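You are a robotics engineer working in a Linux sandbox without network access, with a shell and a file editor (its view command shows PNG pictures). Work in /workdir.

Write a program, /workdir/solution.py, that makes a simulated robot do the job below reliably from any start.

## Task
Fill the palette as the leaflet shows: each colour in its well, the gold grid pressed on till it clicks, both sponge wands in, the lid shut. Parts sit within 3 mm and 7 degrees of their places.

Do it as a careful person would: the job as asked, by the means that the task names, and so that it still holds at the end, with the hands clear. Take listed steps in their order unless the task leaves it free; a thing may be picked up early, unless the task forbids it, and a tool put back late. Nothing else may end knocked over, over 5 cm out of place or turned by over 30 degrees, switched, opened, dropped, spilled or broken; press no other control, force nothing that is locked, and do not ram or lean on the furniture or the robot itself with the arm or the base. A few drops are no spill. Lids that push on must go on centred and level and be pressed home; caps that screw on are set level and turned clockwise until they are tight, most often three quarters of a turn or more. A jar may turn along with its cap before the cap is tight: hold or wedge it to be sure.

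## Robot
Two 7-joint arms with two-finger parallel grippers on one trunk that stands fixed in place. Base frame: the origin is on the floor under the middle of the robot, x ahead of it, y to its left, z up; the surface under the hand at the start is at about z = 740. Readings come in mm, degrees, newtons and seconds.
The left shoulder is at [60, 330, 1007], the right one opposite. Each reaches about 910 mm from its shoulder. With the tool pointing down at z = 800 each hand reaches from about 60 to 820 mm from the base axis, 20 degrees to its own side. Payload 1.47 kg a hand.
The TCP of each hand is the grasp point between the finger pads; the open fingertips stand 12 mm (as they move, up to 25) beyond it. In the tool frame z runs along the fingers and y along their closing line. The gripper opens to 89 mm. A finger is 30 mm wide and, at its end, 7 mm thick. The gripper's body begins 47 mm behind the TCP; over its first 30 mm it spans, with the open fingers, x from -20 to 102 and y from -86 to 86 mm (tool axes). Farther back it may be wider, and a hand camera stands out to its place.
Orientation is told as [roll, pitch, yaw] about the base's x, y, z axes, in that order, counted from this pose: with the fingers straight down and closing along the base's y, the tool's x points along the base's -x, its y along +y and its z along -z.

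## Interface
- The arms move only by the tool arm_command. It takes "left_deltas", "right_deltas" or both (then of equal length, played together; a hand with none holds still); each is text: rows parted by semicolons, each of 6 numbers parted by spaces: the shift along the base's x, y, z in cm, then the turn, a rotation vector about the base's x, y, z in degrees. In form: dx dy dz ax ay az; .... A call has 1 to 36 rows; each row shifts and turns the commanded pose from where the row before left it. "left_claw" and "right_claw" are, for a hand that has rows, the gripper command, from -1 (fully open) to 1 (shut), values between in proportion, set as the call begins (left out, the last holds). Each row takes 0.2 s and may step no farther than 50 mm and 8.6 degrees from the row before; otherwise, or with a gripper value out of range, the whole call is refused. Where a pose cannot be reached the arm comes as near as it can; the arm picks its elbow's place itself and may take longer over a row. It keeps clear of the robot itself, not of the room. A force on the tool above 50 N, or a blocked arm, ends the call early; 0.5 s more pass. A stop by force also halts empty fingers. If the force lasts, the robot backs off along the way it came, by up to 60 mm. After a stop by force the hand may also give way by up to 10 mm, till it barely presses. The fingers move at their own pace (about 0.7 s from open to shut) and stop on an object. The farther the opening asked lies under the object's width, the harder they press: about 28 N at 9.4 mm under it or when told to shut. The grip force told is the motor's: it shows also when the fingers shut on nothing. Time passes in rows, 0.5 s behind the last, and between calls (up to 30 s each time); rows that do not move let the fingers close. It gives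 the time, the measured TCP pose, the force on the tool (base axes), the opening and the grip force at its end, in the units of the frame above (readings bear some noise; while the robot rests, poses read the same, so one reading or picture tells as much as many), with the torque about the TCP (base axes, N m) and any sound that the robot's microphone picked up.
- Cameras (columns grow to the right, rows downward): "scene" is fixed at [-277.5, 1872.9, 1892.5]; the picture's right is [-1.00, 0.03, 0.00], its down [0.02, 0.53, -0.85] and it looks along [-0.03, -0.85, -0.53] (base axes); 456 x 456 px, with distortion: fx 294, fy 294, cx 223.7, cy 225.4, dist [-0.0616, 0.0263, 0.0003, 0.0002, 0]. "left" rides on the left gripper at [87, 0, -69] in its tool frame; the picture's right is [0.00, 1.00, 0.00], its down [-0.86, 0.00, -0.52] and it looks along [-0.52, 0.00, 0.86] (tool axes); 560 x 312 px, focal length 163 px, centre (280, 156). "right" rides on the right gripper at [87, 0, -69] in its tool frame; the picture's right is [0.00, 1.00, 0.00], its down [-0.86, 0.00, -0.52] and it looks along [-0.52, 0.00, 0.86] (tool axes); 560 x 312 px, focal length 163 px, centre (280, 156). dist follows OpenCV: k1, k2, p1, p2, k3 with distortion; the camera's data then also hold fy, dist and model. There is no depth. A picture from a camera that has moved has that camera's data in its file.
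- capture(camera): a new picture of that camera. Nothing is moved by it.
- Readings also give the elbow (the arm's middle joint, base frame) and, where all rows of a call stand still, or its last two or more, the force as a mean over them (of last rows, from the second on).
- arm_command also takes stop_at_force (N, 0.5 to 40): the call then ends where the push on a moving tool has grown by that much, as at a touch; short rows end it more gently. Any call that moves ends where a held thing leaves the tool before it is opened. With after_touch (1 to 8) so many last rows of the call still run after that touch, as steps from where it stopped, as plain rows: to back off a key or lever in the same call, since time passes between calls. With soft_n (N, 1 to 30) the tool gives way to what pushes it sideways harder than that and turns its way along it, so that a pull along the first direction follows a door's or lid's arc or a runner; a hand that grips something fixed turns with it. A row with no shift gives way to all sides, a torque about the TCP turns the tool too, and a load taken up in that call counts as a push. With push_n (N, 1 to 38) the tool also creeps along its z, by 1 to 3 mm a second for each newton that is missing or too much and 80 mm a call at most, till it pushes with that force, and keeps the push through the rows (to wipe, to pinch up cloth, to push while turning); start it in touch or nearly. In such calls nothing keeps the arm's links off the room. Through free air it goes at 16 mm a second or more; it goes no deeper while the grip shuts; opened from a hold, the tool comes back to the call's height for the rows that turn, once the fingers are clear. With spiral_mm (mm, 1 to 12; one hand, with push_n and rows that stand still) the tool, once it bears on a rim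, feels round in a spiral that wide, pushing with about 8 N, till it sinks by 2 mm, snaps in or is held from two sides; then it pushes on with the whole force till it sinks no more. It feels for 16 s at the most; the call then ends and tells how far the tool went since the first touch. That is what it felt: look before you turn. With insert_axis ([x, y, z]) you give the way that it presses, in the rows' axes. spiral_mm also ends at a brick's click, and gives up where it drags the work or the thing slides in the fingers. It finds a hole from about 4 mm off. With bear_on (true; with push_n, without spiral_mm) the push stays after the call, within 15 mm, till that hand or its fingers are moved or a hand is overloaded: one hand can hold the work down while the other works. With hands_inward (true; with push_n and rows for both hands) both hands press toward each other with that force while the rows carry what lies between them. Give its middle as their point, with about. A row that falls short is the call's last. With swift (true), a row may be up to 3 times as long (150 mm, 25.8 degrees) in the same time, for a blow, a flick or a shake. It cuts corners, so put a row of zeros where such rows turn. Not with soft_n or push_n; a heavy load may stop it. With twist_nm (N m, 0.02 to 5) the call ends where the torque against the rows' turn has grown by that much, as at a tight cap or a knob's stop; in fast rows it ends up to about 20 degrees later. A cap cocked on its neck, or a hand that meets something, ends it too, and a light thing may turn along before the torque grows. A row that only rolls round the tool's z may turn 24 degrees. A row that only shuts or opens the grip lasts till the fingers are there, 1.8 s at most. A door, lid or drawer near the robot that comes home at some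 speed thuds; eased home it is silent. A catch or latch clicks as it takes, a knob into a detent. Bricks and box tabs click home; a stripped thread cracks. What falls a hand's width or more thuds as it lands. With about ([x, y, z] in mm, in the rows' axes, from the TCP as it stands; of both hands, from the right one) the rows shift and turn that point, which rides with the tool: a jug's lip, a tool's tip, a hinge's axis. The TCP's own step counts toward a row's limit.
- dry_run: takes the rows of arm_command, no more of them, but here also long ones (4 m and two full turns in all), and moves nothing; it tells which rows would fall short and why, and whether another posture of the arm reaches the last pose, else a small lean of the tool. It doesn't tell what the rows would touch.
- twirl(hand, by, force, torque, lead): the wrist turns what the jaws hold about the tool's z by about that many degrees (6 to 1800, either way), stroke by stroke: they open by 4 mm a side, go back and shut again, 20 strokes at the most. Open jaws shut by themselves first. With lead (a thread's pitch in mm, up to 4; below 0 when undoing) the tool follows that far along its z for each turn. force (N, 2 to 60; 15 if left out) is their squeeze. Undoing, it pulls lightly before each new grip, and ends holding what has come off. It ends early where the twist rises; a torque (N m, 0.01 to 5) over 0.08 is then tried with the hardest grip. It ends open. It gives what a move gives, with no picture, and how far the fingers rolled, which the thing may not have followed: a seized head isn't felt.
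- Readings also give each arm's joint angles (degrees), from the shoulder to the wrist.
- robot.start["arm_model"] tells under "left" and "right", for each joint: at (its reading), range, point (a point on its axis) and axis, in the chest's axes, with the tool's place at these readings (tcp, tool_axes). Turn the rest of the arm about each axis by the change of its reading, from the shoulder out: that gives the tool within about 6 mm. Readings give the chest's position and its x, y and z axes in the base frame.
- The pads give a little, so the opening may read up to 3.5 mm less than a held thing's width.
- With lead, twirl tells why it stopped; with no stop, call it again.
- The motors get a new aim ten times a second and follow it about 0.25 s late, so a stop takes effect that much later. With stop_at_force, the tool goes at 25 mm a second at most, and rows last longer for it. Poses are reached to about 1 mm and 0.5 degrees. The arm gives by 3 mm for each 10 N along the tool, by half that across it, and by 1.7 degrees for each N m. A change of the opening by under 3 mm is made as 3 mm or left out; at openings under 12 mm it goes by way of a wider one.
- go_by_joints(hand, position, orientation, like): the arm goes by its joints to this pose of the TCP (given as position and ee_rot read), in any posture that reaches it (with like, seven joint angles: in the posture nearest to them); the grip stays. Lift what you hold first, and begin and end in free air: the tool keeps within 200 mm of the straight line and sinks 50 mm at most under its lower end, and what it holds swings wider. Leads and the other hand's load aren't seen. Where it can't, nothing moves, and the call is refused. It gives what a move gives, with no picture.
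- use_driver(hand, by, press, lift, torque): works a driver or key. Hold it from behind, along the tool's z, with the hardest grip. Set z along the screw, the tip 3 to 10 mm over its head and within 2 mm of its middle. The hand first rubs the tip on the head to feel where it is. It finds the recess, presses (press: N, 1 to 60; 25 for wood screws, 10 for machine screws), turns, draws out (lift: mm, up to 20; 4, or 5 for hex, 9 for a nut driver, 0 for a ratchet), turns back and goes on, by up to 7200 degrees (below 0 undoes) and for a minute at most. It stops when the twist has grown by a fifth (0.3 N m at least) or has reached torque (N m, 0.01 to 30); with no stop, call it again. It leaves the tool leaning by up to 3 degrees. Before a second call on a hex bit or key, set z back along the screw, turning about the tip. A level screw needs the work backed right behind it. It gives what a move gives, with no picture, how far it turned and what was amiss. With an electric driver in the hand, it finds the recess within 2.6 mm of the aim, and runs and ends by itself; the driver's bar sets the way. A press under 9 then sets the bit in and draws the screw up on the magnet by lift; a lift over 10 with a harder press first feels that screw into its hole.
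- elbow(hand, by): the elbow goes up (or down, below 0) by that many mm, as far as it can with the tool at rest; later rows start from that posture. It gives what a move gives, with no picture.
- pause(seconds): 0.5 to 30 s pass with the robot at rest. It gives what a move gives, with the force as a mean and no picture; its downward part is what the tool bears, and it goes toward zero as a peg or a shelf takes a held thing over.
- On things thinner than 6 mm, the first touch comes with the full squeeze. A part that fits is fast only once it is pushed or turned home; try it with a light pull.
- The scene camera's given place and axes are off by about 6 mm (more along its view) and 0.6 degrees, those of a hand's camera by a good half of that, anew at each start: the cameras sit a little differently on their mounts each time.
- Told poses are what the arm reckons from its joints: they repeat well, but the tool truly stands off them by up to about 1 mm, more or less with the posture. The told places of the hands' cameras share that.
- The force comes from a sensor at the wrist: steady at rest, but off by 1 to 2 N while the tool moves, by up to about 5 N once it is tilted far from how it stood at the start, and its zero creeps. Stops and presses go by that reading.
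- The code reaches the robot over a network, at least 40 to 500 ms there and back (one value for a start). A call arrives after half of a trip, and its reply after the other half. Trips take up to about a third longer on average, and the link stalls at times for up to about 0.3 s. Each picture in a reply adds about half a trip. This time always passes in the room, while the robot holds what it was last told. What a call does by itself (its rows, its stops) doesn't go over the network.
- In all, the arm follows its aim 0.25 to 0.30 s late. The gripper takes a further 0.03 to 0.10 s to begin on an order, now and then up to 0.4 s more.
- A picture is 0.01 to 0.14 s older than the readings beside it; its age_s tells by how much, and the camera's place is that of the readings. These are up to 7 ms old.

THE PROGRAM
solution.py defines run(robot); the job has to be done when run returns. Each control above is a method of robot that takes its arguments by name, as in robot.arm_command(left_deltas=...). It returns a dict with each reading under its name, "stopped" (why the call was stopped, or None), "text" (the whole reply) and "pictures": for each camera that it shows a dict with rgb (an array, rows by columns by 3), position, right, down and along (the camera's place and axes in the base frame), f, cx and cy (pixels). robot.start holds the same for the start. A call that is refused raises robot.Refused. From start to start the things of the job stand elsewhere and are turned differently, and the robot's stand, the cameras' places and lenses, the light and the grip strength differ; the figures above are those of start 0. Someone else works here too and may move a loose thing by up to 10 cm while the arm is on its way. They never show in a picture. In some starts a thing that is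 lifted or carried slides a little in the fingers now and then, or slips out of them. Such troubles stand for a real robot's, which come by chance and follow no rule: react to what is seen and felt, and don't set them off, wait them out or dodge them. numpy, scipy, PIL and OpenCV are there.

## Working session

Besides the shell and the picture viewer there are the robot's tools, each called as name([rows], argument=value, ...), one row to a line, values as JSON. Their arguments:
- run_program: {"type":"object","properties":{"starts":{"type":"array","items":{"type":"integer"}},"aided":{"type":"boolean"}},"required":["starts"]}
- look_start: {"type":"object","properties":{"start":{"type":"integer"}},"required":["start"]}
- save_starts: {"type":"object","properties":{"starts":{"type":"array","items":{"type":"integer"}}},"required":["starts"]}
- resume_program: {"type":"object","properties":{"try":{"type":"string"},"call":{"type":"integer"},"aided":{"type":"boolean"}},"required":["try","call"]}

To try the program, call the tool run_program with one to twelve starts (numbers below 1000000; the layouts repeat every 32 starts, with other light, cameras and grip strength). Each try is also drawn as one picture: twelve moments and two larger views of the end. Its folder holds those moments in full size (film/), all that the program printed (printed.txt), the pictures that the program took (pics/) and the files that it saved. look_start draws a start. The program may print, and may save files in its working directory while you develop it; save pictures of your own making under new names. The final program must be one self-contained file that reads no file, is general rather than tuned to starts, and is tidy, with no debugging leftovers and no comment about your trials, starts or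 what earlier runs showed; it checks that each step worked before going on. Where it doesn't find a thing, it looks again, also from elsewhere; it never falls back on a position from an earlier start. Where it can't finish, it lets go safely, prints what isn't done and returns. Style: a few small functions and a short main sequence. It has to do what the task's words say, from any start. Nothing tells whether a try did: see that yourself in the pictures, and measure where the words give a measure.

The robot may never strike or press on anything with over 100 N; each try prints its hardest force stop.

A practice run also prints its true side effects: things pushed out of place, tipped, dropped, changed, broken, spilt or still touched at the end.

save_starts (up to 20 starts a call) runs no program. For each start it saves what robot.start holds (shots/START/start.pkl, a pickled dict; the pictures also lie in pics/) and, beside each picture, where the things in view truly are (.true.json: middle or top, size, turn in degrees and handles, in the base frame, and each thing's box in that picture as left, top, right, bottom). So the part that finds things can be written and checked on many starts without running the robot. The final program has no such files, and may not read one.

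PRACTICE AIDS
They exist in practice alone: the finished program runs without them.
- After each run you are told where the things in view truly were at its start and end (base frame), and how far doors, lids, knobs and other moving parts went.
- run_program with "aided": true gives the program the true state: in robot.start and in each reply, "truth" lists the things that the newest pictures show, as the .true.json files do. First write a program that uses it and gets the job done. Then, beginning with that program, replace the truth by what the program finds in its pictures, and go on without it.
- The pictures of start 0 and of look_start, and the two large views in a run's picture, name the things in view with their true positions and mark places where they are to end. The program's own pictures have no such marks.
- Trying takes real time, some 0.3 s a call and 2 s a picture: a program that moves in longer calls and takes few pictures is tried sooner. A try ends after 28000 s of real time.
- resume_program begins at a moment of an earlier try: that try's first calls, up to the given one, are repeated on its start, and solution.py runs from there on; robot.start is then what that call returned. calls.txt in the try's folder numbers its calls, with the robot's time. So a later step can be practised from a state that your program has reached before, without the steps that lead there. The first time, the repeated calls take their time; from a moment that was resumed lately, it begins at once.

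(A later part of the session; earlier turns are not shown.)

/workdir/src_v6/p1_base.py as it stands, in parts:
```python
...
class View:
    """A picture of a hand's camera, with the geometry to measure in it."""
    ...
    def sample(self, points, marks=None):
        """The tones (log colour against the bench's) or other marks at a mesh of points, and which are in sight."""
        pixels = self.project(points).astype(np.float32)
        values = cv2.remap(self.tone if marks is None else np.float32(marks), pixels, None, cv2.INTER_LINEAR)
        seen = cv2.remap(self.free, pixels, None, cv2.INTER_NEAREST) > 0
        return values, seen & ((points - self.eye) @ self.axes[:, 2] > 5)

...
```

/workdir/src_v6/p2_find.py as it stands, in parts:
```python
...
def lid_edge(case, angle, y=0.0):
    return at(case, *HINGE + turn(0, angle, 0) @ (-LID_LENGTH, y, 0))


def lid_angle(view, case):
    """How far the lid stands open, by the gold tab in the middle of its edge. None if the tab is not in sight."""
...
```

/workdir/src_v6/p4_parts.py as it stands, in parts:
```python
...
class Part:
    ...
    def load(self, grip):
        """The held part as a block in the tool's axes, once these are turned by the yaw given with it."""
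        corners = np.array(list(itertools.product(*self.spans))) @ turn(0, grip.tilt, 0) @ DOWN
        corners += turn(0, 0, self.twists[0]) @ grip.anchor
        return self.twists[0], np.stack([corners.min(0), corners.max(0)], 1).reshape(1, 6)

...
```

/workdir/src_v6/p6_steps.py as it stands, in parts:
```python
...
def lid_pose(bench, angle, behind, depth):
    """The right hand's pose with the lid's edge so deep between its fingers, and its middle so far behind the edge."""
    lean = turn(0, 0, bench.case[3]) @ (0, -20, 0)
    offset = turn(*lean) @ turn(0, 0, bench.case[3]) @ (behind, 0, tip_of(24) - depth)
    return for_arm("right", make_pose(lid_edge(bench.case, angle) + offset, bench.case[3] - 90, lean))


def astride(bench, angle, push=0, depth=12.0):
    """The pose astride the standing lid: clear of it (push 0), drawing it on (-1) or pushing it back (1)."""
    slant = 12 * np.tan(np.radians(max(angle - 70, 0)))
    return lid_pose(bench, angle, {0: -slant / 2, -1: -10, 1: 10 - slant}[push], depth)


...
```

View /workdir/runs/041_start2024/film.png

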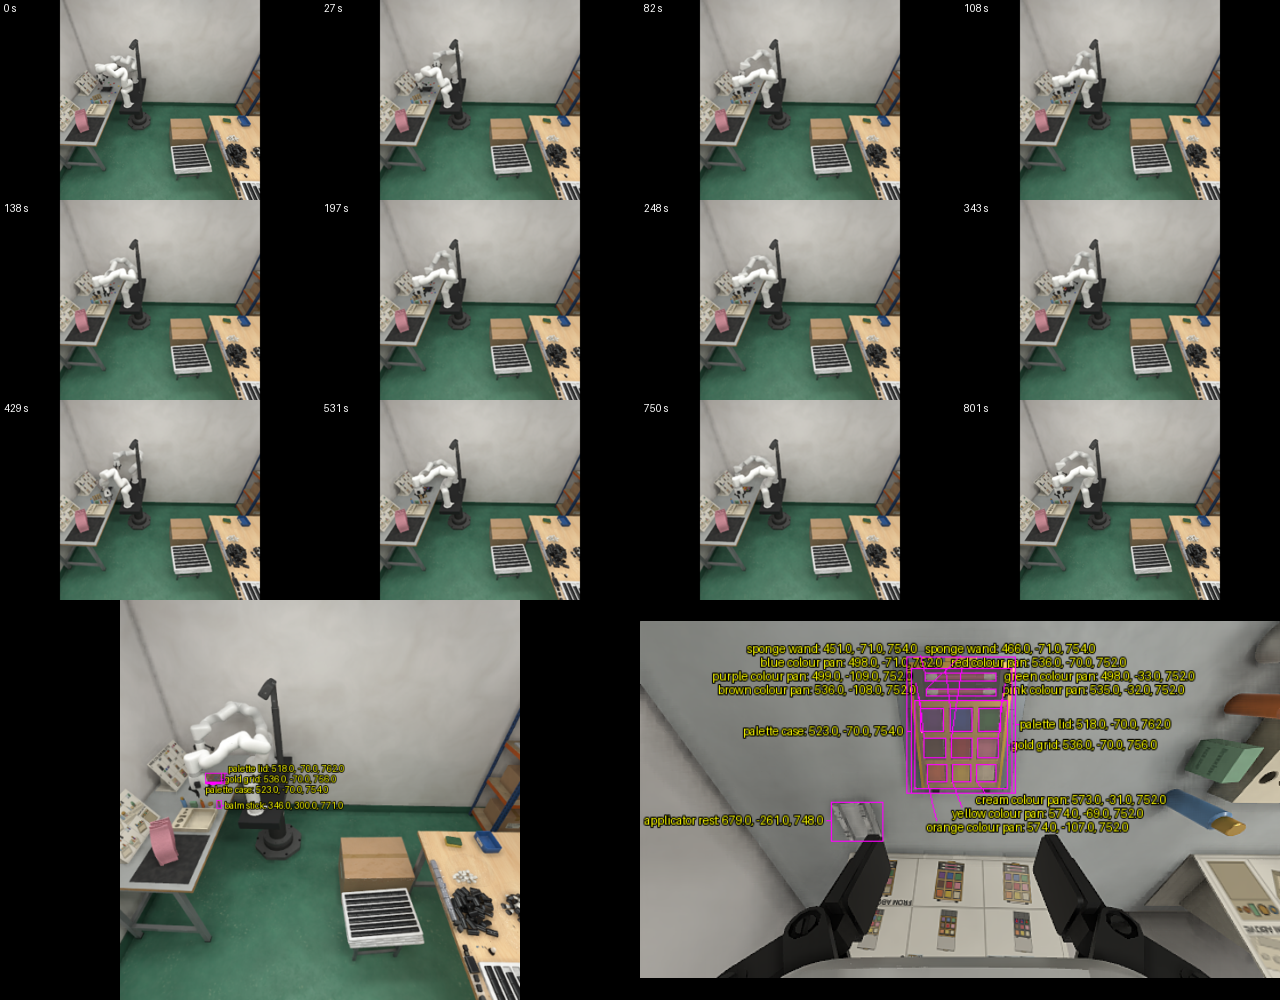

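run_program(starts=[2034,2035,2036,2037,2038,2039,2040,2041,2042,2043,2044,2046])

```text
start 2034: the program ran to its end; ended at 525 s after 303 calls; force stops 0; side effects: none; picture: runs/042_start2034/film.png
truly, at the start (base frame, mm): cream colour pan middle [521.0, -255.0, 744.0], turned -43.0 degrees; yellow colour pan middle [443.0, -307.0, 744.0], turned 84.0 degrees; orange colour pan middle [458.0, -387.0, 744.0], turned 144.0 degrees; pink colour pan middle [409.0, 120.0, 744.0], turned 15.0 degrees; red colour pan middle [705.0, -71.0, 744.0], turned 14.0 degrees; brown colour pan middle [330.0, -16.0, 744.0], turned 87.0 degrees; green colour pan middle [390.0, -365.0, 744.0], turned 103.0 degrees; blue colour pan middle [345.0, -99.0, 744.0], turned -114.0 degrees; purple colour pan middle [481.0, 78.0, 744.0], turned -160.0 degrees; sponge wand middle [603.0, -313.0, 755.0], turned -157.0 degrees; sponge wand middle [644.0, -296.0, 755.0], turned -157.0 degrees; gold grid middle [613.0, 160.0, 744.0], turned 55.0 degrees; palette lid middle [631.0, -70.0, 839.0], turned to 112.0 degrees (shut 0.0, open 112.0); palette case middle [522.0, -70.0, 754.0], turned -90.0 degrees; applicator rest middle [623.0, -305.0, 748.0], turned -67.0 degrees; serum bottle middle [476.0, 300.0, 778.0], turned -84.0 degrees
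truly, at the end (base frame, mm): cream colour pan middle [575.0, -33.0, 752.0], turned -1.0 degrees; yellow colour pan middle [574.0, -71.0, 752.0], turned 180.0 degrees; orange colour pan middle [575.0, -109.0, 752.0], turned 180.0 degrees; pink colour pan middle [536.0, -32.0, 752.0], turned 0.0 degrees; red colour pan middle [537.0, -70.0, 752.0], turned 90.0 degrees; brown colour pan middle [537.0, -109.0, 752.0], turned 90.0 degrees; green colour pan middle [498.0, -32.0, 752.0], turned 180.0 degrees; blue colour pan middle [499.0, -70.0, 752.0], turned -90.0 degrees; purple colour pan middle [499.0, -108.0, 752.0], turned 180.0 degrees; sponge wand middle [451.0, -70.0, 754.0], turned 180.0 degrees; sponge wand middle [466.0, -69.0, 754.0], turned 180.0 degrees; gold grid middle [537.0, -70.0, 756.0], turned 90.0 degrees; palette lid middle [519.0, -70.0, 762.0], turned to -0.0 degrees (shut 0.0, open 112.0); palette case middle [523.0, -70.0, 754.0], turned -90.0 degrees; balm stick middle [346.0, 300.0, 771.0], turned -84.0 degrees; gift tray middle [476.0, 460.0, 758.0], turned -90.0 degrees
truly, parts that move: palette lid turns from 0 (shut) to 112 (open) degrees: 112 at the start, -0 to 112 on the way, -0 at the end

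start 2035: the program ran to its end; ended at 675 s after 368 calls; force stops 0; side effects: none; picture: runs/042_start2035/film.png
truly, at the start (base frame, mm): cream colour pan middle [636.0, -192.0, 744.0], turned -51.0 degrees; yellow colour pan middle [491.0, -218.0, 744.0], turned 81.0 degrees; orange colour pan middle [385.0, -305.0, 744.0], turned 35.0 degrees; pink colour pan middle [357.0, 16.0, 744.0], turned 151.0 degrees; red colour pan middle [363.0, -78.0, 744.0], turned -38.0 degrees; brown colour pan middle [401.0, 146.0, 744.0], turned -167.0 degrees; green colour pan middle [362.0, -247.0, 744.0], turned 89.0 degrees; blue colour pan middle [689.0, 52.0, 744.0], turned 92.0 degrees; purple colour pan middle [411.0, 200.0, 744.0], turned -163.0 degrees; sponge wand middle [590.0, -272.0, 755.0], turned 154.0 degrees; sponge wand middle [630.0, -291.0, 755.0], turned 154.0 degrees; gold grid middle [621.0, 169.0, 744.0], turned 32.0 degrees; palette lid middle [631.0, -70.0, 839.0], turned to 112.0 degrees (shut 0.0, open 112.0); palette case middle [522.0, -70.0, 754.0], turned -90.0 degrees; serum bottle middle [476.0, 300.0, 778.0], turned -84.0 degrees; cream jar middle [411.0, 300.0, 760.0], turned -84.0 degrees
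truly, at the end (base frame, mm): cream colour pan middle [574.0, -31.0, 752.0], turned -90.0 degrees; yellow colour pan middle [574.0, -69.0, 752.0], turned -180.0 degrees; orange colour pan middle [574.0, -107.0, 752.0], turned 90.0 degrees; pink colour pan middle [536.0, -31.0, 752.0], turned -180.0 degrees; red colour pan middle [536.0, -70.0, 752.0], turned 0.0 degrees; brown colour pan middle [537.0, -107.0, 752.0], turned -88.0 degrees; green colour pan middle [498.0, -32.0, 752.0], turned 90.0 degrees; blue colour pan middle [498.0, -69.0, 752.0], turned 0.0 degrees; purple colour pan middle [499.0, -108.0, 752.0], turned 91.0 degrees; sponge wand middle [451.0, -70.0, 754.0], turned -180.0 degrees; sponge wand middle [466.0, -70.0, 754.0], turned -180.0 degrees; gold grid middle [537.0, -69.0, 756.0], turned 0.0 degrees; palette lid middle [519.0, -69.0, 762.0], turned to -0.0 degrees (shut 0.0, open 112.0); palette case middle [523.0, -69.0, 754.0], turned -90.0 degrees; applicator rest middle [608.0, -280.0, 748.0], turned -116.0 degrees; balm stick middle [346.0, 300.0, 771.0], turned -84.0 degrees
truly, parts that move: palette lid turns from 0 (shut) to 112 (open) degrees: 112 at the start, -0 to 112 on the way, -0 at the end
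the cream pan has moved in the fingers
the right hand was stopped in row 5 (right hand): the held thing left the tool

start 2036: the program ran to its end; ended at 717 s after 358 calls; force stops 0; side effects: none; picture: runs/042_start2036/film.png
truly, at the start (base frame, mm): cream colour pan middle [550.0, 175.0, 744.0], turned -145.0 degrees; yellow colour pan middle [402.0, -163.0, 744.0], turned -160.0 degrees; orange colour pan middle [444.0, 106.0, 744.0], turned -26.0 degrees; pink colour pan middle [565.0, 66.0, 744.0], turned 157.0 degrees; red colour pan middle [403.0, -258.0, 744.0], turned -56.0 degrees; brown colour pan middle [668.0, 199.0, 744.0], turned -88.0 degrees; green colour pan middle [774.0, -112.0, 744.0], turned -175.0 degrees; blue colour pan middle [589.0, -253.0, 744.0], turned 83.0 degrees; purple colour pan middle [394.0, -11.0, 744.0], turned 74.0 degrees; sponge wand middle [657.0, -337.0, 755.0], turned 146.0 degrees; sponge wand middle [694.0, -362.0, 755.0], turned 146.0 degrees; gold grid middle [688.0, 73.0, 744.0], turned 85.0 degrees; serum bottle middle [526.0, 250.0, 778.0], turned -84.0 degrees; palette case middle [572.0, -120.0, 754.0], turned -90.0 degrees; palette lid middle [681.0, -120.0, 839.0], turned to 112.0 degrees (shut 0.0, open 112.0); cream jar middle [461.0, 250.0, 760.0], turned -84.0 degrees
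truly, at the end (base frame, mm): cream colour pan middle [624.0, -81.0, 752.0], turned 90.0 degrees; yellow colour pan middle [624.0, -119.0, 752.0], turned -90.0 degrees; orange colour pan middle [624.0, -157.0, 752.0], turned 1.0 degrees; pink colour pan middle [587.0, -81.0, 752.0], turned -180.0 degrees; red colour pan middle [587.0, -119.0, 752.0], turned 0.0 degrees; brown colour pan middle [586.0, -157.0, 752.0], turned -90.0 degrees; green colour pan middle [549.0, -81.0, 752.0], turned 90.0 degrees; blue colour pan middle [549.0, -119.0, 752.0], turned 90.0 degrees; purple colour pan middle [549.0, -158.0, 752.0], turned 90.0 degrees; sponge wand middle [501.0, -120.0, 754.0], turned -180.0 degrees; sponge wand middle [516.0, -120.0, 754.0], turned -180.0 degrees; gold grid middle [587.0, -119.0, 756.0], turned 90.0 degrees; palette lid middle [569.0, -119.0, 762.0], turned to -0.0 degrees (shut 0.0, open 112.0); palette case middle [573.0, -119.0, 754.0], turned -90.0 degrees; applicator rest middle [675.0, -349.0, 748.0], turned -124.0 degrees; leaflet middle [919.0, -121.0, 873.0], turned -91.0 degrees
truly, parts that move: palette lid turns from 0 (shut) to 112 (open) degrees: 112 at the start, -0 to 112 on the way, -0 at the end
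the cream pan has moved in the fingers

start 2037: the program ran to its end; ended at 796 s after 383 calls; force stops 0; side effects: none; picture: runs/042_start2037/film.png
truly, at the start (base frame, mm): cream colour pan middle [342.0, -16.0, 744.0], turned -98.0 degrees; yellow colour pan middle [441.0, -221.0, 744.0], turned 10.0 degrees; orange colour pan middle [711.0, -120.0, 744.0], turned -4.0 degrees; pink colour pan middle [363.0, -86.0, 744.0], turned 99.0 degrees; red colour pan middle [413.0, -346.0, 744.0], turned -153.0 degrees; brown colour pan middle [680.0, 46.0, 744.0], turned -43.0 degrees; green colour pan middle [367.0, -296.0, 744.0], turned -5.0 degrees; blue colour pan middle [526.0, -251.0, 744.0], turned 0.0 degrees; purple colour pan middle [657.0, -83.0, 744.0], turned 20.0 degrees; sponge wand middle [593.0, -264.0, 755.0], turned -162.0 degrees; sponge wand middle [635.0, -250.0, 755.0], turned -162.0 degrees; gold grid middle [669.0, 177.0, 744.0], turned 91.0 degrees; palette lid middle [631.0, -70.0, 839.0], turned to 112.0 degrees (shut 0.0, open 112.0); palette case middle [522.0, -70.0, 754.0], turned -90.0 degrees; applicator rest middle [613.0, -257.0, 748.0], turned -72.0 degrees; serum bottle middle [476.0, 300.0, 778.0], turned -84.0 degrees
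truly, at the end (base frame, mm): cream colour pan middle [575.0, -31.0, 752.0], turned -90.0 degrees; yellow colour pan middle [575.0, -69.0, 752.0], turned 90.0 degrees; orange colour pan middle [575.0, -108.0, 752.0], turned 0.0 degrees; pink colour pan middle [537.0, -31.0, 752.0], turned 90.0 degrees; red colour pan middle [536.0, -69.0, 752.0], turned -90.0 degrees; brown colour pan middle [537.0, -107.0, 752.0], turned 179.0 degrees; green colour pan middle [498.0, -31.0, 752.0], turned 0.0 degrees; blue colour pan middle [499.0, -69.0, 752.0], turned 0.0 degrees; purple colour pan middle [499.0, -108.0, 752.0], turned 0.0 degrees; sponge wand middle [451.0, -69.0, 754.0], turned 180.0 degrees; sponge wand middle [467.0, -70.0, 754.0], turned 180.0 degrees; gold grid middle [537.0, -69.0, 756.0], turned 90.0 degrees; palette lid middle [519.0, -69.0, 762.0], turned to -0.0 degrees (shut 0.0, open 112.0); palette case middle [523.0, -69.0, 754.0], turned -90.0 degrees; applicator rest middle [613.0, -257.0, 748.0], turned -72.0 degrees; balm stick middle [346.0, 300.0, 771.0], turned -84.0 degrees
truly, parts that move: palette lid turns from 0 (shut) to 112 (open) degrees: 112 at the start, -0 to 112 on the way, -0 at the end
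the lid is not where it should be
the lid is not where it should be
the brown pan has moved in the fingers
the brown pan is not where it was
the fingers missed the gold grid

start 2038: the program ran to its end; ended at 579 s after 297 calls; force stops 0; side effects: none; picture: runs/042_start2038/film.png
truly, at the start (base frame, mm): cream colour pan middle [413.0, -315.0, 744.0], turned 46.0 degrees; yellow colour pan middle [542.0, -348.0, 744.0], turned 134.0 degrees; orange colour pan middle [689.0, -299.0, 744.0], turned -53.0 degrees; pink colour pan middle [463.0, 114.0, 744.0], turned 15.0 degrees; red colour pan middle [379.0, -246.0, 744.0], turned 74.0 degrees; brown colour pan middle [312.0, 233.0, 744.0], turned -128.0 degrees; green colour pan middle [359.0, 79.0, 744.0], turned 168.0 degrees; blue colour pan middle [445.0, 65.0, 744.0], turned 87.0 degrees; purple colour pan middle [558.0, 216.0, 744.0], turned -124.0 degrees; sponge wand middle [642.0, -185.0, 755.0], turned 156.0 degrees; sponge wand middle [682.0, -203.0, 755.0], turned 156.0 degrees; gold grid middle [599.0, 98.0, 744.0], turned 95.0 degrees; serum bottle middle [476.0, 300.0, 778.0], turned -84.0 degrees; cream jar middle [411.0, 300.0, 760.0], turned -84.0 degrees; balm stick middle [346.0, 300.0, 771.0], turned -84.0 degrees; soap carton middle [546.0, 300.0, 765.0], turned -84.0 degrees
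truly, at the end (base frame, mm): cream colour pan middle [575.0, -32.0, 752.0], turned 90.0 degrees; yellow colour pan middle [574.0, -70.0, 752.0], turned 180.0 degrees; orange colour pan middle [575.0, -108.0, 752.0], turned 1.0 degrees; pink colour pan middle [537.0, -32.0, 752.0], turned 89.0 degrees; red colour pan middle [537.0, -70.0, 752.0], turned 90.0 degrees; brown colour pan middle [537.0, -108.0, 752.0], turned 180.0 degrees; green colour pan middle [498.0, -32.0, 752.0], turned -180.0 degrees; blue colour pan middle [499.0, -70.0, 752.0], turned 90.0 degrees; purple colour pan middle [498.0, -109.0, 752.0], turned 180.0 degrees; sponge wand middle [466.0, -71.0, 754.0], turned -180.0 degrees; sponge wand middle [451.0, -71.0, 754.0], turned 0.0 degrees; gold grid middle [537.0, -70.0, 756.0], turned 90.0 degrees; palette lid middle [519.0, -70.0, 762.0], turned to -0.0 degrees (shut 0.0, open 112.0); palette case middle [523.0, -70.0, 754.0], turned -90.0 degrees; applicator rest middle [664.0, -195.0, 748.0], turned -114.0 degrees; balm stick middle [346.0, 300.0, 771.0], turned -84.0 degrees
truly, parts that move: palette lid turns from 0 (shut) to 112 (open) degrees: 112 at the start, -0 to 112 on the way, -0 at the end

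start 2039: the program ran to its end; ended at 661 s after 383 calls; force stops 0; side effects: none; picture: runs/042_start2039/film.png
truly, at the start (base frame, mm): cream colour pan middle [425.0, 76.0, 744.0], turned 49.0 degrees; yellow colour pan middle [439.0, -21.0, 744.0], turned -113.0 degrees; orange colour pan middle [408.0, -246.0, 744.0], turned -61.0 degrees; pink colour pan middle [543.0, -243.0, 744.0], turned -62.0 degrees; red colour pan middle [580.0, -300.0, 744.0], turned 18.0 degrees; brown colour pan middle [713.0, -7.0, 744.0], turned -2.0 degrees; green colour pan middle [776.0, -256.0, 744.0], turned -135.0 degrees; blue colour pan middle [488.0, -80.0, 744.0], turned -46.0 degrees; purple colour pan middle [461.0, -181.0, 744.0], turned 57.0 degrees; sponge wand middle [663.0, -331.0, 755.0], turned -175.0 degrees; sponge wand middle [707.0, -328.0, 755.0], turned -175.0 degrees; gold grid middle [576.0, 69.0, 744.0], turned 87.0 degrees; balm stick middle [446.0, 250.0, 771.0], turned -84.0 degrees; cream jar middle [511.0, 250.0, 760.0], turned -84.0 degrees; serum bottle middle [576.0, 250.0, 778.0], turned -84.0 degrees; soap carton middle [646.0, 250.0, 765.0], turned -84.0 degrees
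truly, at the end (base frame, mm): cream colour pan middle [674.0, -82.0, 752.0], turned 90.0 degrees; yellow colour pan middle [674.0, -120.0, 752.0], turned 0.0 degrees; orange colour pan middle [675.0, -158.0, 752.0], turned 0.0 degrees; pink colour pan middle [636.0, -82.0, 752.0], turned 0.0 degrees; red colour pan middle [637.0, -120.0, 752.0], turned 90.0 degrees; brown colour pan middle [637.0, -158.0, 752.0], turned 0.0 degrees; green colour pan middle [599.0, -82.0, 752.0], turned 0.0 degrees; blue colour pan middle [599.0, -120.0, 752.0], turned 0.0 degrees; purple colour pan middle [598.0, -158.0, 752.0], turned 90.0 degrees; sponge wand middle [551.0, -119.0, 754.0], turned 180.0 degrees; sponge wand middle [566.0, -120.0, 754.0], turned 180.0 degrees; gold grid middle [637.0, -120.0, 756.0], turned 90.0 degrees; palette lid middle [619.0, -120.0, 762.0], turned to -0.0 degrees (shut 0.0, open 112.0); palette case middle [623.0, -120.0, 754.0], turned -90.0 degrees; leaflet middle [915.0, -123.0, 873.0], turned -88.0 degrees; applicator rest middle [684.0, -330.0, 748.0], turned -85.0 degrees
truly, parts that move: palette lid turns from 0 (shut) to 112 (open) degrees: 112 at the start, -0 to 112 on the way, -0 at the end
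the yellow pan is not where it was
the yellow pan has moved in the fingers
the right hand was stopped in row 3 (right hand): the held thing left the tool

start 2040: the program ran to its end; ended at 620 s after 354 calls; force stops 0; side effects: none; picture: runs/042_start2040/film.png
truly, at the start (base frame, mm): cream colour pan middle [687.0, 16.0, 744.0], turned -27.0 degrees; yellow colour pan middle [406.0, 98.0, 744.0], turned 91.0 degrees; orange colour pan middle [664.0, -157.0, 744.0], turned -150.0 degrees; pink colour pan middle [370.0, -89.0, 744.0], turned 104.0 degrees; red colour pan middle [401.0, 33.0, 744.0], turned 162.0 degrees; brown colour pan middle [394.0, 155.0, 744.0], turned -117.0 degrees; green colour pan middle [562.0, -267.0, 744.0], turned 175.0 degrees; blue colour pan middle [679.0, 131.0, 744.0], turned -120.0 degrees; purple colour pan middle [440.0, 239.0, 744.0], turned 42.0 degrees; sponge wand middle [450.0, -272.0, 755.0], turned 141.0 degrees; sponge wand middle [484.0, -300.0, 755.0], turned 141.0 degrees; gold grid middle [563.0, 159.0, 744.0], turned 6.0 degrees; palette lid middle [631.0, -70.0, 839.0], turned to 112.0 degrees (shut 0.0, open 112.0); palette case middle [522.0, -70.0, 754.0], turned -90.0 degrees; applicator rest middle [467.0, -285.0, 748.0], turned -129.0 degrees; serum bottle middle [476.0, 300.0, 778.0], turned -84.0 degrees
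truly, at the end (base frame, mm): cream colour pan middle [574.0, -31.0, 752.0], turned 0.0 degrees; yellow colour pan middle [574.0, -69.0, 752.0], turned 90.0 degrees; orange colour pan middle [574.0, -108.0, 752.0], turned -90.0 degrees; pink colour pan middle [536.0, -31.0, 752.0], turned 90.0 degrees; red colour pan middle [536.0, -69.0, 752.0], turned -180.0 degrees; brown colour pan middle [537.0, -107.0, 752.0], turned -90.0 degrees; green colour pan middle [498.0, -31.0, 752.0], turned -180.0 degrees; blue colour pan middle [499.0, -69.0, 752.0], turned -180.0 degrees; purple colour pan middle [498.0, -107.0, 752.0], turned 0.0 degrees; sponge wand middle [466.0, -68.0, 754.0], turned -180.0 degrees; sponge wand middle [451.0, -70.0, 754.0], turned -180.0 degrees; gold grid middle [537.0, -69.0, 756.0], turned 0.0 degrees; palette lid middle [519.0, -69.0, 762.0], turned to -0.0 degrees (shut 0.0, open 112.0); palette case middle [523.0, -69.0, 754.0], turned -90.0 degrees; balm stick middle [346.0, 300.0, 771.0], turned -84.0 degrees; applicator rest middle [468.0, -287.0, 748.0], turned -129.0 degrees
truly, parts that move: palette lid turns from 0 (shut) to 112 (open) degrees: 112 at the start, -0 to 112 on the way, -0 at the end

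start 2041: the program ran to its end; ended at 561 s after 331 calls; force stops 0; side effects: none; picture: runs/042_start2041/film.png
truly, at the start (base frame, mm): yellow colour pan middle [399.0, -260.0, 744.0], turned 113.0 degrees; orange colour pan middle [537.0, -232.0, 744.0], turned 97.0 degrees; pink colour pan middle [419.0, -200.0, 744.0], turned -152.0 degrees; red colour pan middle [746.0, -320.0, 744.0], turned -154.0 degrees; brown colour pan middle [432.0, -22.0, 744.0], turned 168.0 degrees; green colour pan middle [543.0, -412.0, 744.0], turned 50.0 degrees; blue colour pan middle [489.0, 157.0, 744.0], turned -85.0 degrees; purple colour pan middle [415.0, -126.0, 744.0], turned -132.0 degrees; sponge wand middle [617.0, -310.0, 755.0], turned 176.0 degrees; sponge wand middle [661.0, -314.0, 755.0], turned 176.0 degrees; gold grid middle [652.0, 119.0, 744.0], turned 108.0 degrees; palette case middle [572.0, -120.0, 754.0], turned -90.0 degrees; palette lid middle [681.0, -120.0, 839.0], turned to 112.0 degrees (shut 0.0, open 112.0); serum bottle middle [526.0, 250.0, 778.0], turned -84.0 degrees; balm stick middle [396.0, 250.0, 771.0], turned -84.0 degrees; cream jar middle [461.0, 250.0, 760.0], turned -84.0 degrees
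truly, at the end (base frame, mm): cream colour pan middle [625.0, -81.0, 752.0], turned 180.0 degrees; yellow colour pan middle [625.0, -119.0, 752.0], turned 180.0 degrees; orange colour pan middle [625.0, -157.0, 752.0], turned 180.0 degrees; pink colour pan middle [587.0, -81.0, 752.0], turned -90.0 degrees; red colour pan middle [587.0, -120.0, 752.0], turned -91.0 degrees; brown colour pan middle [586.0, -157.0, 752.0], turned 180.0 degrees; green colour pan middle [549.0, -81.0, 752.0], turned 90.0 degrees; blue colour pan middle [549.0, -119.0, 752.0], turned 180.0 degrees; purple colour pan middle [549.0, -157.0, 752.0], turned 180.0 degrees; sponge wand middle [501.0, -120.0, 754.0], turned 0.0 degrees; sponge wand middle [516.0, -120.0, 754.0], turned 0.0 degrees; gold grid middle [587.0, -120.0, 756.0], turned 90.0 degrees; palette lid middle [569.0, -120.0, 762.0], turned to -0.0 degrees (shut 0.0, open 112.0); palette case middle [573.0, -120.0, 754.0], turned -90.0 degrees; applicator rest middle [641.0, -312.0, 748.0], turned -94.0 degrees; leaflet middle [911.0, -131.0, 873.0], turned -93.0 degrees
truly, parts that move: palette lid turns from 0 (shut) to 112 (open) degrees: 112 at the start, -0 to 112 on the way, -0 at the end

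start 2042: the program ran to its end; ended at 514 s after 315 calls; force stops 0; side effects: none; picture: runs/042_start2042/film.png
truly, at the start (base frame, mm): cream colour pan middle [513.0, 60.0, 744.0], turned 161.0 degrees; yellow colour pan middle [439.0, -12.0, 744.0], turned -127.0 degrees; orange colour pan middle [485.0, -270.0, 744.0], turned 177.0 degrees; pink colour pan middle [493.0, -46.0, 744.0], turned -173.0 degrees; red colour pan middle [793.0, -88.0, 744.0], turned 142.0 degrees; brown colour pan middle [657.0, 63.0, 744.0], turned 175.0 degrees; green colour pan middle [469.0, 218.0, 744.0], turned -81.0 degrees; blue colour pan middle [446.0, 47.0, 744.0], turned 154.0 degrees; purple colour pan middle [431.0, 111.0, 744.0], turned 159.0 degrees; sponge wand middle [731.0, -295.0, 755.0], turned -168.0 degrees; sponge wand middle [775.0, -286.0, 755.0], turned -168.0 degrees; gold grid middle [657.0, 172.0, 744.0], turned 6.0 degrees; balm stick middle [446.0, 300.0, 771.0], turned -84.0 degrees; cream jar middle [511.0, 300.0, 760.0], turned -84.0 degrees; serum bottle middle [576.0, 300.0, 778.0], turned -84.0 degrees; soap carton middle [646.0, 300.0, 765.0], turned -84.0 degrees
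truly, at the end (base frame, mm): cream colour pan middle [674.0, -31.0, 752.0], turned -180.0 degrees; yellow colour pan middle [675.0, -69.0, 752.0], turned -90.0 degrees; orange colour pan middle [675.0, -108.0, 752.0], turned 180.0 degrees; pink colour pan middle [637.0, -31.0, 752.0], turned -180.0 degrees; red colour pan middle [637.0, -69.0, 752.0], turned -90.0 degrees; brown colour pan middle [637.0, -108.0, 752.0], turned 180.0 degrees; green colour pan middle [599.0, -31.0, 752.0], turned 180.0 degrees; blue colour pan middle [598.0, -69.0, 752.0], turned 90.0 degrees; purple colour pan middle [599.0, -108.0, 752.0], turned 90.0 degrees; sponge wand middle [551.0, -70.0, 754.0], turned 0.0 degrees; sponge wand middle [566.0, -70.0, 754.0], turned 180.0 degrees; gold grid middle [637.0, -69.0, 756.0], turned 0.0 degrees; palette lid middle [619.0, -69.0, 762.0], turned to -0.0 degrees (shut 0.0, open 112.0); palette case middle [623.0, -69.0, 754.0], turned -90.0 degrees; applicator rest middle [752.0, -291.0, 748.0], turned -78.0 degrees; balm stick middle [446.0, 300.0, 771.0], turned -84.0 degrees
truly, parts that move: palette lid turns from 0 (shut) to 112 (open) degrees: 112 at the start, -0 to 112 on the way, -0 at the end

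start 2043: the program ran to its end; ended at 606 s after 343 calls; force stops 0; side effects: none; picture: runs/042_start2043/film.png
truly, at the start (base frame, mm): cream colour pan middle [335.0, -50.0, 744.0], turned 29.0 degrees; yellow colour pan middle [517.0, 79.0, 744.0], turned -54.0 degrees; orange colour pan middle [334.0, -152.0, 744.0], turned -117.0 degrees; pink colour pan middle [327.0, 166.0, 744.0], turned 154.0 degrees; red colour pan middle [334.0, -311.0, 744.0], turned -24.0 degrees; brown colour pan middle [630.0, 55.0, 744.0], turned 69.0 degrees; green colour pan middle [693.0, -379.0, 744.0], turned 168.0 degrees; blue colour pan middle [673.0, -17.0, 744.0], turned 51.0 degrees; purple colour pan middle [406.0, 112.0, 744.0], turned -171.0 degrees; sponge wand middle [596.0, -223.0, 755.0], turned -172.0 degrees; sponge wand middle [639.0, -217.0, 755.0], turned -172.0 degrees; gold grid middle [614.0, 187.0, 744.0], turned -103.0 degrees; applicator rest middle [617.0, -220.0, 748.0], turned -82.0 degrees; palette lid middle [631.0, -70.0, 839.0], turned to 112.0 degrees (shut 0.0, open 112.0); serum bottle middle [476.0, 300.0, 778.0], turned -84.0 degrees; cream jar middle [411.0, 300.0, 760.0], turned -84.0 degrees
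truly, at the end (base frame, mm): cream colour pan middle [575.0, -31.0, 752.0], turned 90.0 degrees; yellow colour pan middle [575.0, -69.0, 752.0], turned 0.0 degrees; orange colour pan middle [575.0, -107.0, 752.0], turned -90.0 degrees; pink colour pan middle [537.0, -31.0, 752.0], turned -180.0 degrees; red colour pan middle [537.0, -69.0, 752.0], turned 0.0 degrees; brown colour pan middle [537.0, -107.0, 752.0], turned 180.0 degrees; green colour pan middle [499.0, -31.0, 752.0], turned -90.0 degrees; blue colour pan middle [499.0, -69.0, 752.0], turned 180.0 degrees; purple colour pan middle [498.0, -107.0, 752.0], turned -180.0 degrees; sponge wand middle [451.0, -69.0, 754.0], turned -180.0 degrees; sponge wand middle [466.0, -69.0, 754.0], turned -180.0 degrees; gold grid middle [537.0, -70.0, 756.0], turned -90.0 degrees; palette lid middle [519.0, -70.0, 762.0], turned to -0.0 degrees (shut 0.0, open 112.0); palette case middle [523.0, -70.0, 754.0], turned -90.0 degrees; applicator rest middle [620.0, -220.0, 748.0], turned -81.0 degrees; balm stick middle [346.0, 300.0, 771.0], turned -84.0 degrees
truly, parts that move: palette lid turns from 0 (shut) to 112 (open) degrees: 112 at the start, -0 to 112 on the way, -0 at the end
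the right hand was stopped in row 10 (right hand): the held thing left the tool

start 2044: the program ran to its end; ended at 684 s after 382 calls; force stops 0; side effects: none; picture: runs/042_start2044/film.png
truly, at the start (base frame, mm): cream colour pan middle [433.0, -23.0, 744.0], turned 8.0 degrees; yellow colour pan middle [728.0, -450.0, 744.0], turned -16.0 degrees; orange colour pan middle [521.0, -277.0, 744.0], turned -124.0 degrees; pink colour pan middle [570.0, 76.0, 744.0], turned -97.0 degrees; red colour pan middle [493.0, -1.0, 744.0], turned -19.0 degrees; brown colour pan middle [564.0, 192.0, 744.0], turned -74.0 degrees; green colour pan middle [635.0, -240.0, 744.0], turned -9.0 degrees; blue colour pan middle [696.0, 179.0, 744.0], turned -78.0 degrees; purple colour pan middle [461.0, -309.0, 744.0], turned 87.0 degrees; sponge wand middle [666.0, -334.0, 755.0], turned 169.0 degrees; sponge wand middle [710.0, -342.0, 755.0], turned 169.0 degrees; gold grid middle [689.0, 64.0, 744.0], turned -99.0 degrees; balm stick middle [446.0, 250.0, 771.0], turned -84.0 degrees; cream jar middle [511.0, 250.0, 760.0], turned -84.0 degrees; serum bottle middle [576.0, 250.0, 778.0], turned -84.0 degrees; soap carton middle [646.0, 250.0, 765.0], turned -84.0 degrees
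truly, at the end (base frame, mm): cream colour pan middle [674.0, -83.0, 752.0], turned 0.0 degrees; yellow colour pan middle [675.0, -121.0, 752.0], turned 90.0 degrees; orange colour pan middle [674.0, -159.0, 752.0], turned -90.0 degrees; pink colour pan middle [637.0, -82.0, 752.0], turned -89.0 degrees; red colour pan middle [636.0, -120.0, 752.0], turned 0.0 degrees; brown colour pan middle [636.0, -159.0, 752.0], turned -1.0 degrees; green colour pan middle [598.0, -83.0, 752.0], turned 90.0 degrees; blue colour pan middle [599.0, -120.0, 752.0], turned 180.0 degrees; purple colour pan middle [599.0, -158.0, 752.0], turned 180.0 degrees; sponge wand middle [551.0, -121.0, 754.0], turned -180.0 degrees; sponge wand middle [566.0, -120.0, 754.0], turned 180.0 degrees; gold grid middle [637.0, -120.0, 756.0], turned -90.0 degrees; palette lid middle [619.0, -120.0, 762.0], turned to -0.0 degrees (shut 0.0, open 112.0); palette case middle [623.0, -120.0, 754.0], turned -90.0 degrees; applicator rest middle [686.0, -339.0, 748.0], turned -100.0 degrees; leaflet middle [953.0, -168.0, 873.0], turned -94.0 degrees
truly, parts that move: palette lid turns from 0 (shut) to 112 (open) degrees: 112 at the start, -0 to 112 on the way, -0 at the end
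the right hand was stopped in row 23 (right hand): the held thing left the tool
the brown pan is not where it was
the brown pan has moved in the fingers

start 2046: the program ran to its end; ended at 647 s after 353 calls; force stops 0; side effects: none; picture: runs/042_start2046/film.png
truly, at the start (base frame, mm): cream colour pan middle [494.0, 126.0, 744.0], turned 78.0 degrees; yellow colour pan middle [462.0, -209.0, 744.0], turned -114.0 degrees; orange colour pan middle [718.0, -205.0, 744.0], turned 106.0 degrees; pink colour pan middle [490.0, 75.0, 744.0], turned -85.0 degrees; red colour pan middle [491.0, -311.0, 744.0], turned 131.0 degrees; brown colour pan middle [381.0, 78.0, 744.0], turned -3.0 degrees; green colour pan middle [581.0, -349.0, 744.0], turned 20.0 degrees; blue colour pan middle [660.0, -92.0, 744.0], turned 178.0 degrees; purple colour pan middle [447.0, 219.0, 744.0], turned 42.0 degrees; sponge wand middle [597.0, -258.0, 755.0], turned 171.0 degrees; sponge wand middle [640.0, -265.0, 755.0], turned 171.0 degrees; gold grid middle [668.0, 149.0, 744.0], turned -15.0 degrees; palette lid middle [631.0, -70.0, 839.0], turned to 112.0 degrees (shut 0.0, open 112.0); applicator rest middle [618.0, -261.0, 748.0], turned -99.0 degrees; palette case middle [522.0, -70.0, 754.0], turned -90.0 degrees; serum bottle middle [476.0, 300.0, 778.0], turned -84.0 degrees
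truly, at the end (base frame, mm): cream colour pan middle [575.0, -31.0, 752.0], turned 180.0 degrees; yellow colour pan middle [574.0, -69.0, 752.0], turned -90.0 degrees; orange colour pan middle [575.0, -107.0, 752.0], turned 179.0 degrees; pink colour pan middle [537.0, -31.0, 752.0], turned -90.0 degrees; red colour pan middle [537.0, -69.0, 752.0], turned -180.0 degrees; brown colour pan middle [537.0, -107.0, 752.0], turned 0.0 degrees; green colour pan middle [499.0, -31.0, 752.0], turned 90.0 degrees; blue colour pan middle [499.0, -69.0, 752.0], turned 180.0 degrees; purple colour pan middle [498.0, -107.0, 752.0], turned -90.0 degrees; sponge wand middle [451.0, -70.0, 754.0], turned -180.0 degrees; sponge wand middle [467.0, -70.0, 754.0], turned 180.0 degrees; gold grid middle [537.0, -69.0, 756.0], turned 0.0 degrees; palette lid middle [519.0, -69.0, 762.0], turned to -0.0 degrees (shut 0.0, open 112.0); palette case middle [523.0, -69.0, 754.0], turned -90.0 degrees; applicator rest middle [618.0, -261.0, 748.0], turned -99.0 degrees; balm stick middle [346.0, 300.0, 771.0], turned -84.0 degrees
truly, parts that move: palette lid turns from 0 (shut) to 112 (open) degrees: 112 at the start, -0 to 112 on the way, -0 at the end
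the purple pan has moved in the fingers
```

```bash
cd /workdir && d=runs/042_start2037; cat $d/printed.txt; ls $d/pics | grep png | tr '\n' ' ' | cut -c1-1800; echo; sed -n 25,75p $d/calls.txt | cut -c1-170
```

```text
the lid is not where it should be
the lid is not where it should be
the brown pan has moved in the fingers
the brown pan is not where it was
the fingers missed the gold grid
000_left.png 000_right.png 000_scene.png 008_left.png 011_left.png 013_left.png 016_left.png 024_right.png 027_right.png 029_right.png 032_right.png 034_right.png 037_right.png 040_right.png 044_right.png 046_right.png 051_right.png 071_right.png 090_right.png 092_right.png 095_right.png 099_right.png 101_right.png 112_right.png 121_right.png 123_right.png 133_right.png 142_right.png 145_right.png 157_right.png 166_right.png 168_right.png 180_right.png 188_right.png 190_right.png 202_right.png 211_right.png 214_left.png 226_left.png 236_left.png 242_left.png 244_left.png 246_left.png 248_left.png 251_left.png 262_left.png 269_left.png 273_right.png 285_right.png 294_right.png 296_right.png 308_right.png 314_right.png 316_right.png 326_right.png 333_right.png 335_right.png 339_left.png 349_left.png 351_left.png 353_left.png 356_left.png 358_left.png 367_left.png 375_left.png 385_right.png 387_right.png 398_right.png 406_right.png 408_right.png 417_right.png 423_right.png 425_right.png 

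25 60.6 s arm_command
26 61.0 s capture
27 64.0 s arm_command
28 64.4 s capture
29 80.4 s arm_command
30 80.8 s capture
31 89.0 s arm_command
32 90.4 s arm_command
33 90.8 s capture
34 92.9 s arm_command
35 93.3 s capture
36 94.9 s arm_command
37 100.4 s arm_command
38 100.9 s capture
39 103.1 s arm_command
40 107.2 s arm_command
41 108.4 s arm_command
42 109.8 s arm_command
43 111.2 s arm_command
44 112.5 s arm_command
45 114.7 s arm_command
46 116.5 s arm_command
47 121.3 s arm_command
48 127.1 s arm_command
49 128.2 s arm_command
50 129.9 s arm_command
51 131.8 s arm_command
52 136.9 s arm_command
53 137.3 s capture
54 139.6 s arm_command
55 143.7 s arm_command
56 144.8 s arm_command
57 146.2 s arm_command
58 147.6 s arm_command
59 148.9 s arm_command
60 151.2 s arm_command
61 152.9 s arm_command
62 158.3 s arm_command
63 164.2 s arm_command
64 165.4 s arm_command
65 167.4 s arm_command
66 169.1 s arm_command
67 173.1 s arm_command
68 173.5 s capture
69 175.6 s arm_command
70 176.1 s capture
71 177.7 s arm_command
72 179.9 s arm_command
73 180.3 s capture
74 188.5 s arm_command
75 189.8 s arm_command
```

```bash
cd /workdir && d=runs/042_start2037/pics; python - <<'E'
from PIL import Image
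d='/workdir/runs/042_start2037/pics/'
names=['090_right','092_right','095_right','099_right','101_right','112_right']
ims=[Image.open(d+n+'.png').convert('RGB') for n in names]
w,h=ims[0].size
o=Image.new('RGB',(2*w,3*h))
for i,m in enumerate(ims): o.paste(m,((i%2)*w,(i//2)*h))
o.save('/workdir/view/l2037.png')
E
cat $d/090_right.json | tr -d ' \n' | cut -c1-600; echo; sed -n 76,104p runs/042_start2037/calls.txt | tr '\n' ';'
```

```text
{"position":[530.1,16.1,1042.3],"right":[0.9404,0.0005,0.3402],"down":[-0.1746,-0.8576,0.4838],"along":[0.292,-0.5143,-0.8063],"f":162.6,"cx":280.0,"cy":156.0,"age_s":0.131}

76 190.2 s capture;77 194.4 s arm_command;78 194.8 s capture;79 197.1 s arm_command;80 200.9 s arm_command;81 202.0 s arm_command;82 203.6 s arm_command;83 205.8 s arm_command;84 207.6 s arm_command;85 210.3 s arm_command;86 211.9 s arm_command;87 212.4 s capture;88 213.9 s arm_command;89 215.2 s arm_command;90 216.6 s arm_command;91 219.5 s arm_command;92 221.2 s arm_command;93 222.9 s arm_command;94 224.7 s arm_command;95 225.1 s capture;96 229.3 s arm_command;97 229.7 s capture;98 231.8 s arm_command;99 235.8 s arm_command;100 236.9 s arm_command;101 238.2 s arm_command;102 240.6 s arm_command;103 242.3 s arm_command;104 245.5 s arm_command;
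```

View /workdir/view/l2037.png

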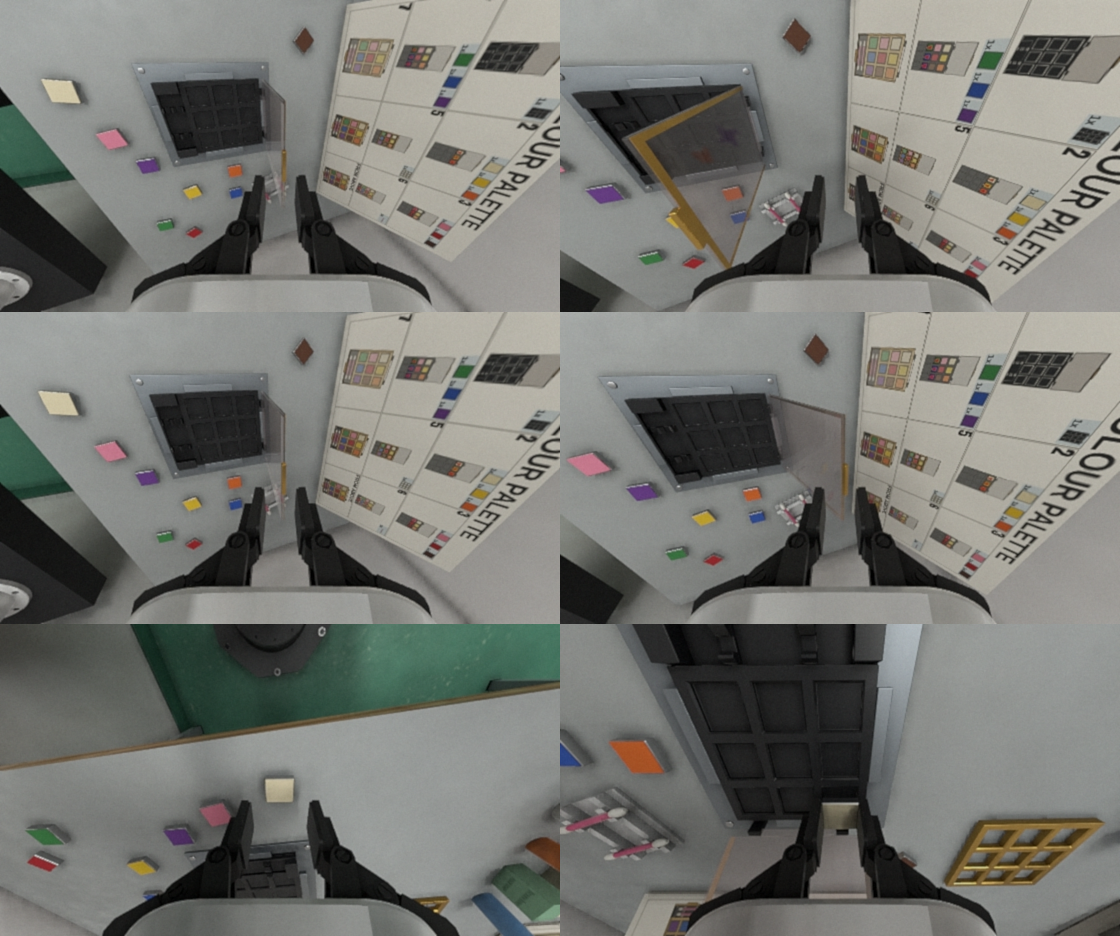

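```bash
cd /workdir && cat > tools/t58.py <<'E'
import sys,json; sys.path[:0]=['/workdir']
import numpy as np, core as c
from PIL import Image
from scipy.ndimage import gaussian_filter1d
def view(path,opening=24):
    j=json.load(open(path+'.json')); j['rgb']=np.array(Image.open(path+'.png').convert('RGB'))
    A=np.array([j['right'],j['down'],j['along']]).T
    M=np.array([[0,1,0],[-.857,0,-.515],[-.515,0,.857]]).T
    tool=A@M.T; tcp=np.array(j['position'])-tool@(87,0,-69)
    return c.View(j,tcp,tool,opening)
if __name__=='__main__':
    case=np.array([536.5,-69.5,752,0.])
    for n in ['040','044','046','051','071','090','092','095','099']:
        v=view(f'/workdir/runs/042_start2037/pics/{n}_right')
        angles, across = np.arange(60, 125, 0.5), np.arange(-42, 43, 4)
        tones, seen = v.sample(np.array([[c.lid_edge(case, a, y) for y in across] for a in angles]))
        gold = np.clip(tones @ c.GOLDNESS, 0, 0.7)
        tab, rim = ((gold * seen)[:, p].sum(1) / (seen[:, p].sum(1) + 1) for p in (abs(across) < 20, abs(across) > 24))
        fit = gaussian_filter1d(tab - rim, 1.5)
        print(n,v.tcp.round(),c.lid_angle(v,case),angles[fit.argmax()],fit.max().round(3),'tab',tab.max().round(2),angles[tab.argmax()],'seen',seen[fit.argmax()].sum())
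E
python tools/t58.py
```

```text
040 [640. -70. 966.] 112.5 112.5 0.417 tab 0.58 112.0 seen 22
044 [556. -71. 977.] 81.0 81.0 0.267 tab 0.52 81.0 seen 22
046 [668. -70. 947.] 82.5 82.5 0.494 tab 0.64 84.5 seen 22
051 [ 711. -119.  802.] None 60.0 0.0 tab 0.0 60.0 seen 0
071 [657. -83. 802.] None 60.0 0.0 tab 0.0 60.0 seen 0
090 [554. -71. 977.] 81.0 81.0 0.259 tab 0.51 81.0 seen 22
092 [667. -70. 947.] 82.5 82.5 0.495 tab 0.64 84.5 seen 22
095 [554. -70. 977.] 81.0 81.0 0.286 tab 0.53 81.0 seen 22
099 [636. -69. 967.] 110.5 110.5 0.41 tab 0.57 110.0 seen 22
```

```bash
cd /workdir && cat > tools/t59.py <<'E'
import sys; sys.path[:0]=['/workdir','/workdir/tools']
import numpy as np, core as c
from t58 import view
from scipy.ndimage import gaussian_filter1d
case=np.array([536.5,-69.5,752,0.])
print(c.lid_pose.__doc__)
class B: pass
B.case=case
for a in (81,112,118,122,124.5): print(a,c.astride(B,a,0,-30.).round())
for n in ['044','090','095']:
    v=view(f'/workdir/runs/042_start2037/pics/{n}_right')
    angles, across = np.arange(60, 125, 0.5), np.arange(-42, 43, 4)
    tones, seen = v.sample(np.array([[c.lid_edge(case, a, y) for y in across] for a in angles]))
    gold = np.clip(tones @ c.GOLDNESS, 0, 0.7)
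    tab, rim = ((gold * seen)[:, p].sum(1) / (seen[:, p].sum(1) + 1) for p in (abs(across) < 20, abs(across) > 24))
    fit = gaussian_filter1d(tab - rim, 1.5)
    print(n,{float(a):round(float(f),2) for a,f in zip(angles,fit) if f>0.08})
E
python tools/t59.py; grep -l "lid is not where" runs/*/printed.txt
```

```text
The right hand's pose with the lid's edge so deep between its fingers, and its middle so far behind the edge.
81 [556. -70. 977. -90.   0. -20.]
112 [640. -70. 965. -90.   0. -20.]
118 [654. -70. 957. -90.   0. -20.]
122 [663. -70. 951. -90.   0. -20.]
124.5 [669. -70. 947. -90.   0. -20.]
044 {80.0: 0.13, 80.5: 0.22, 81.0: 0.27, 81.5: 0.24, 82.0: 0.17, 82.5: 0.09, 112.0: 0.09, 112.5: 0.11, 113.0: 0.14, 113.5: 0.16, 114.0: 0.18, 114.5: 0.2, 115.0: 0.21, 115.5: 0.22, 116.0: 0.23, 116.5: 0.24, 117.0: 0.24, 117.5: 0.25, 118.0: 0.25, 118.5: 0.26, 119.0: 0.26, 119.5: 0.25, 120.0: 0.25, 120.5: 0.25, 121.0: 0.25, 121.5: 0.25, 122.0: 0.25, 122.5: 0.25, 123.0: 0.24, 123.5: 0.24, 124.0: 0.23, 124.5: 0.22}
090 {63.0: 0.11, 63.5: 0.16, 64.0: 0.18, 64.5: 0.19, 65.0: 0.2, 65.5: 0.19, 66.0: 0.18, 66.5: 0.16, 67.0: 0.13, 67.5: 0.09, 80.0: 0.12, 80.5: 0.2, 81.0: 0.26, 81.5: 0.25, 82.0: 0.17, 82.5: 0.09, 111.5: 0.09, 112.0: 0.11, 112.5: 0.14, 113.0: 0.16, 113.5: 0.18, 114.0: 0.2, 114.5: 0.21, 115.0: 0.22, 115.5: 0.23, 116.0: 0.24, 116.5: 0.24, 117.0: 0.25, 117.5: 0.25, 118.0: 0.25, 118.5: 0.25, 119.0: 0.25, 119.5: 0.25, 120.0: 0.25, 120.5: 0.25, 121.0: 0.25, 121.5: 0.25, 122.0: 0.24, 122.5: 0.24, 123.0: 0.23, 123.5: 0.22, 124.0: 0.21, 124.5: 0.21}
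095 {63.0: 0.12, 63.5: 0.16, 64.0: 0.18, 64.5: 0.19, 65.0: 0.19, 65.5: 0.18, 66.0: 0.18, 66.5: 0.16, 67.0: 0.13, 67.5: 0.08, 80.0: 0.13, 80.5: 0.23, 81.0: 0.29, 81.5: 0.27, 82.0: 0.19, 82.5: 0.1, 111.5: 0.09, 112.0: 0.11, 112.5: 0.14, 113.0: 0.16, 113.5: 0.19, 114.0: 0.2, 114.5: 0.22, 115.0: 0.23, 115.5: 0.23, 116.0: 0.24, 116.5: 0.24, 117.0: 0.24, 117.5: 0.24, 118.0: 0.24, 118.5: 0.25, 119.0: 0.24, 119.5: 0.24, 120.0: 0.24, 120.5: 0.23, 121.0: 0.23, 121.5: 0.23, 122.0: 0.22, 122.5: 0.22, 123.0: 0.21, 123.5: 0.2, 124.0: 0.19, 124.5: 0.19}
runs/042_start2037/printed.txt
```

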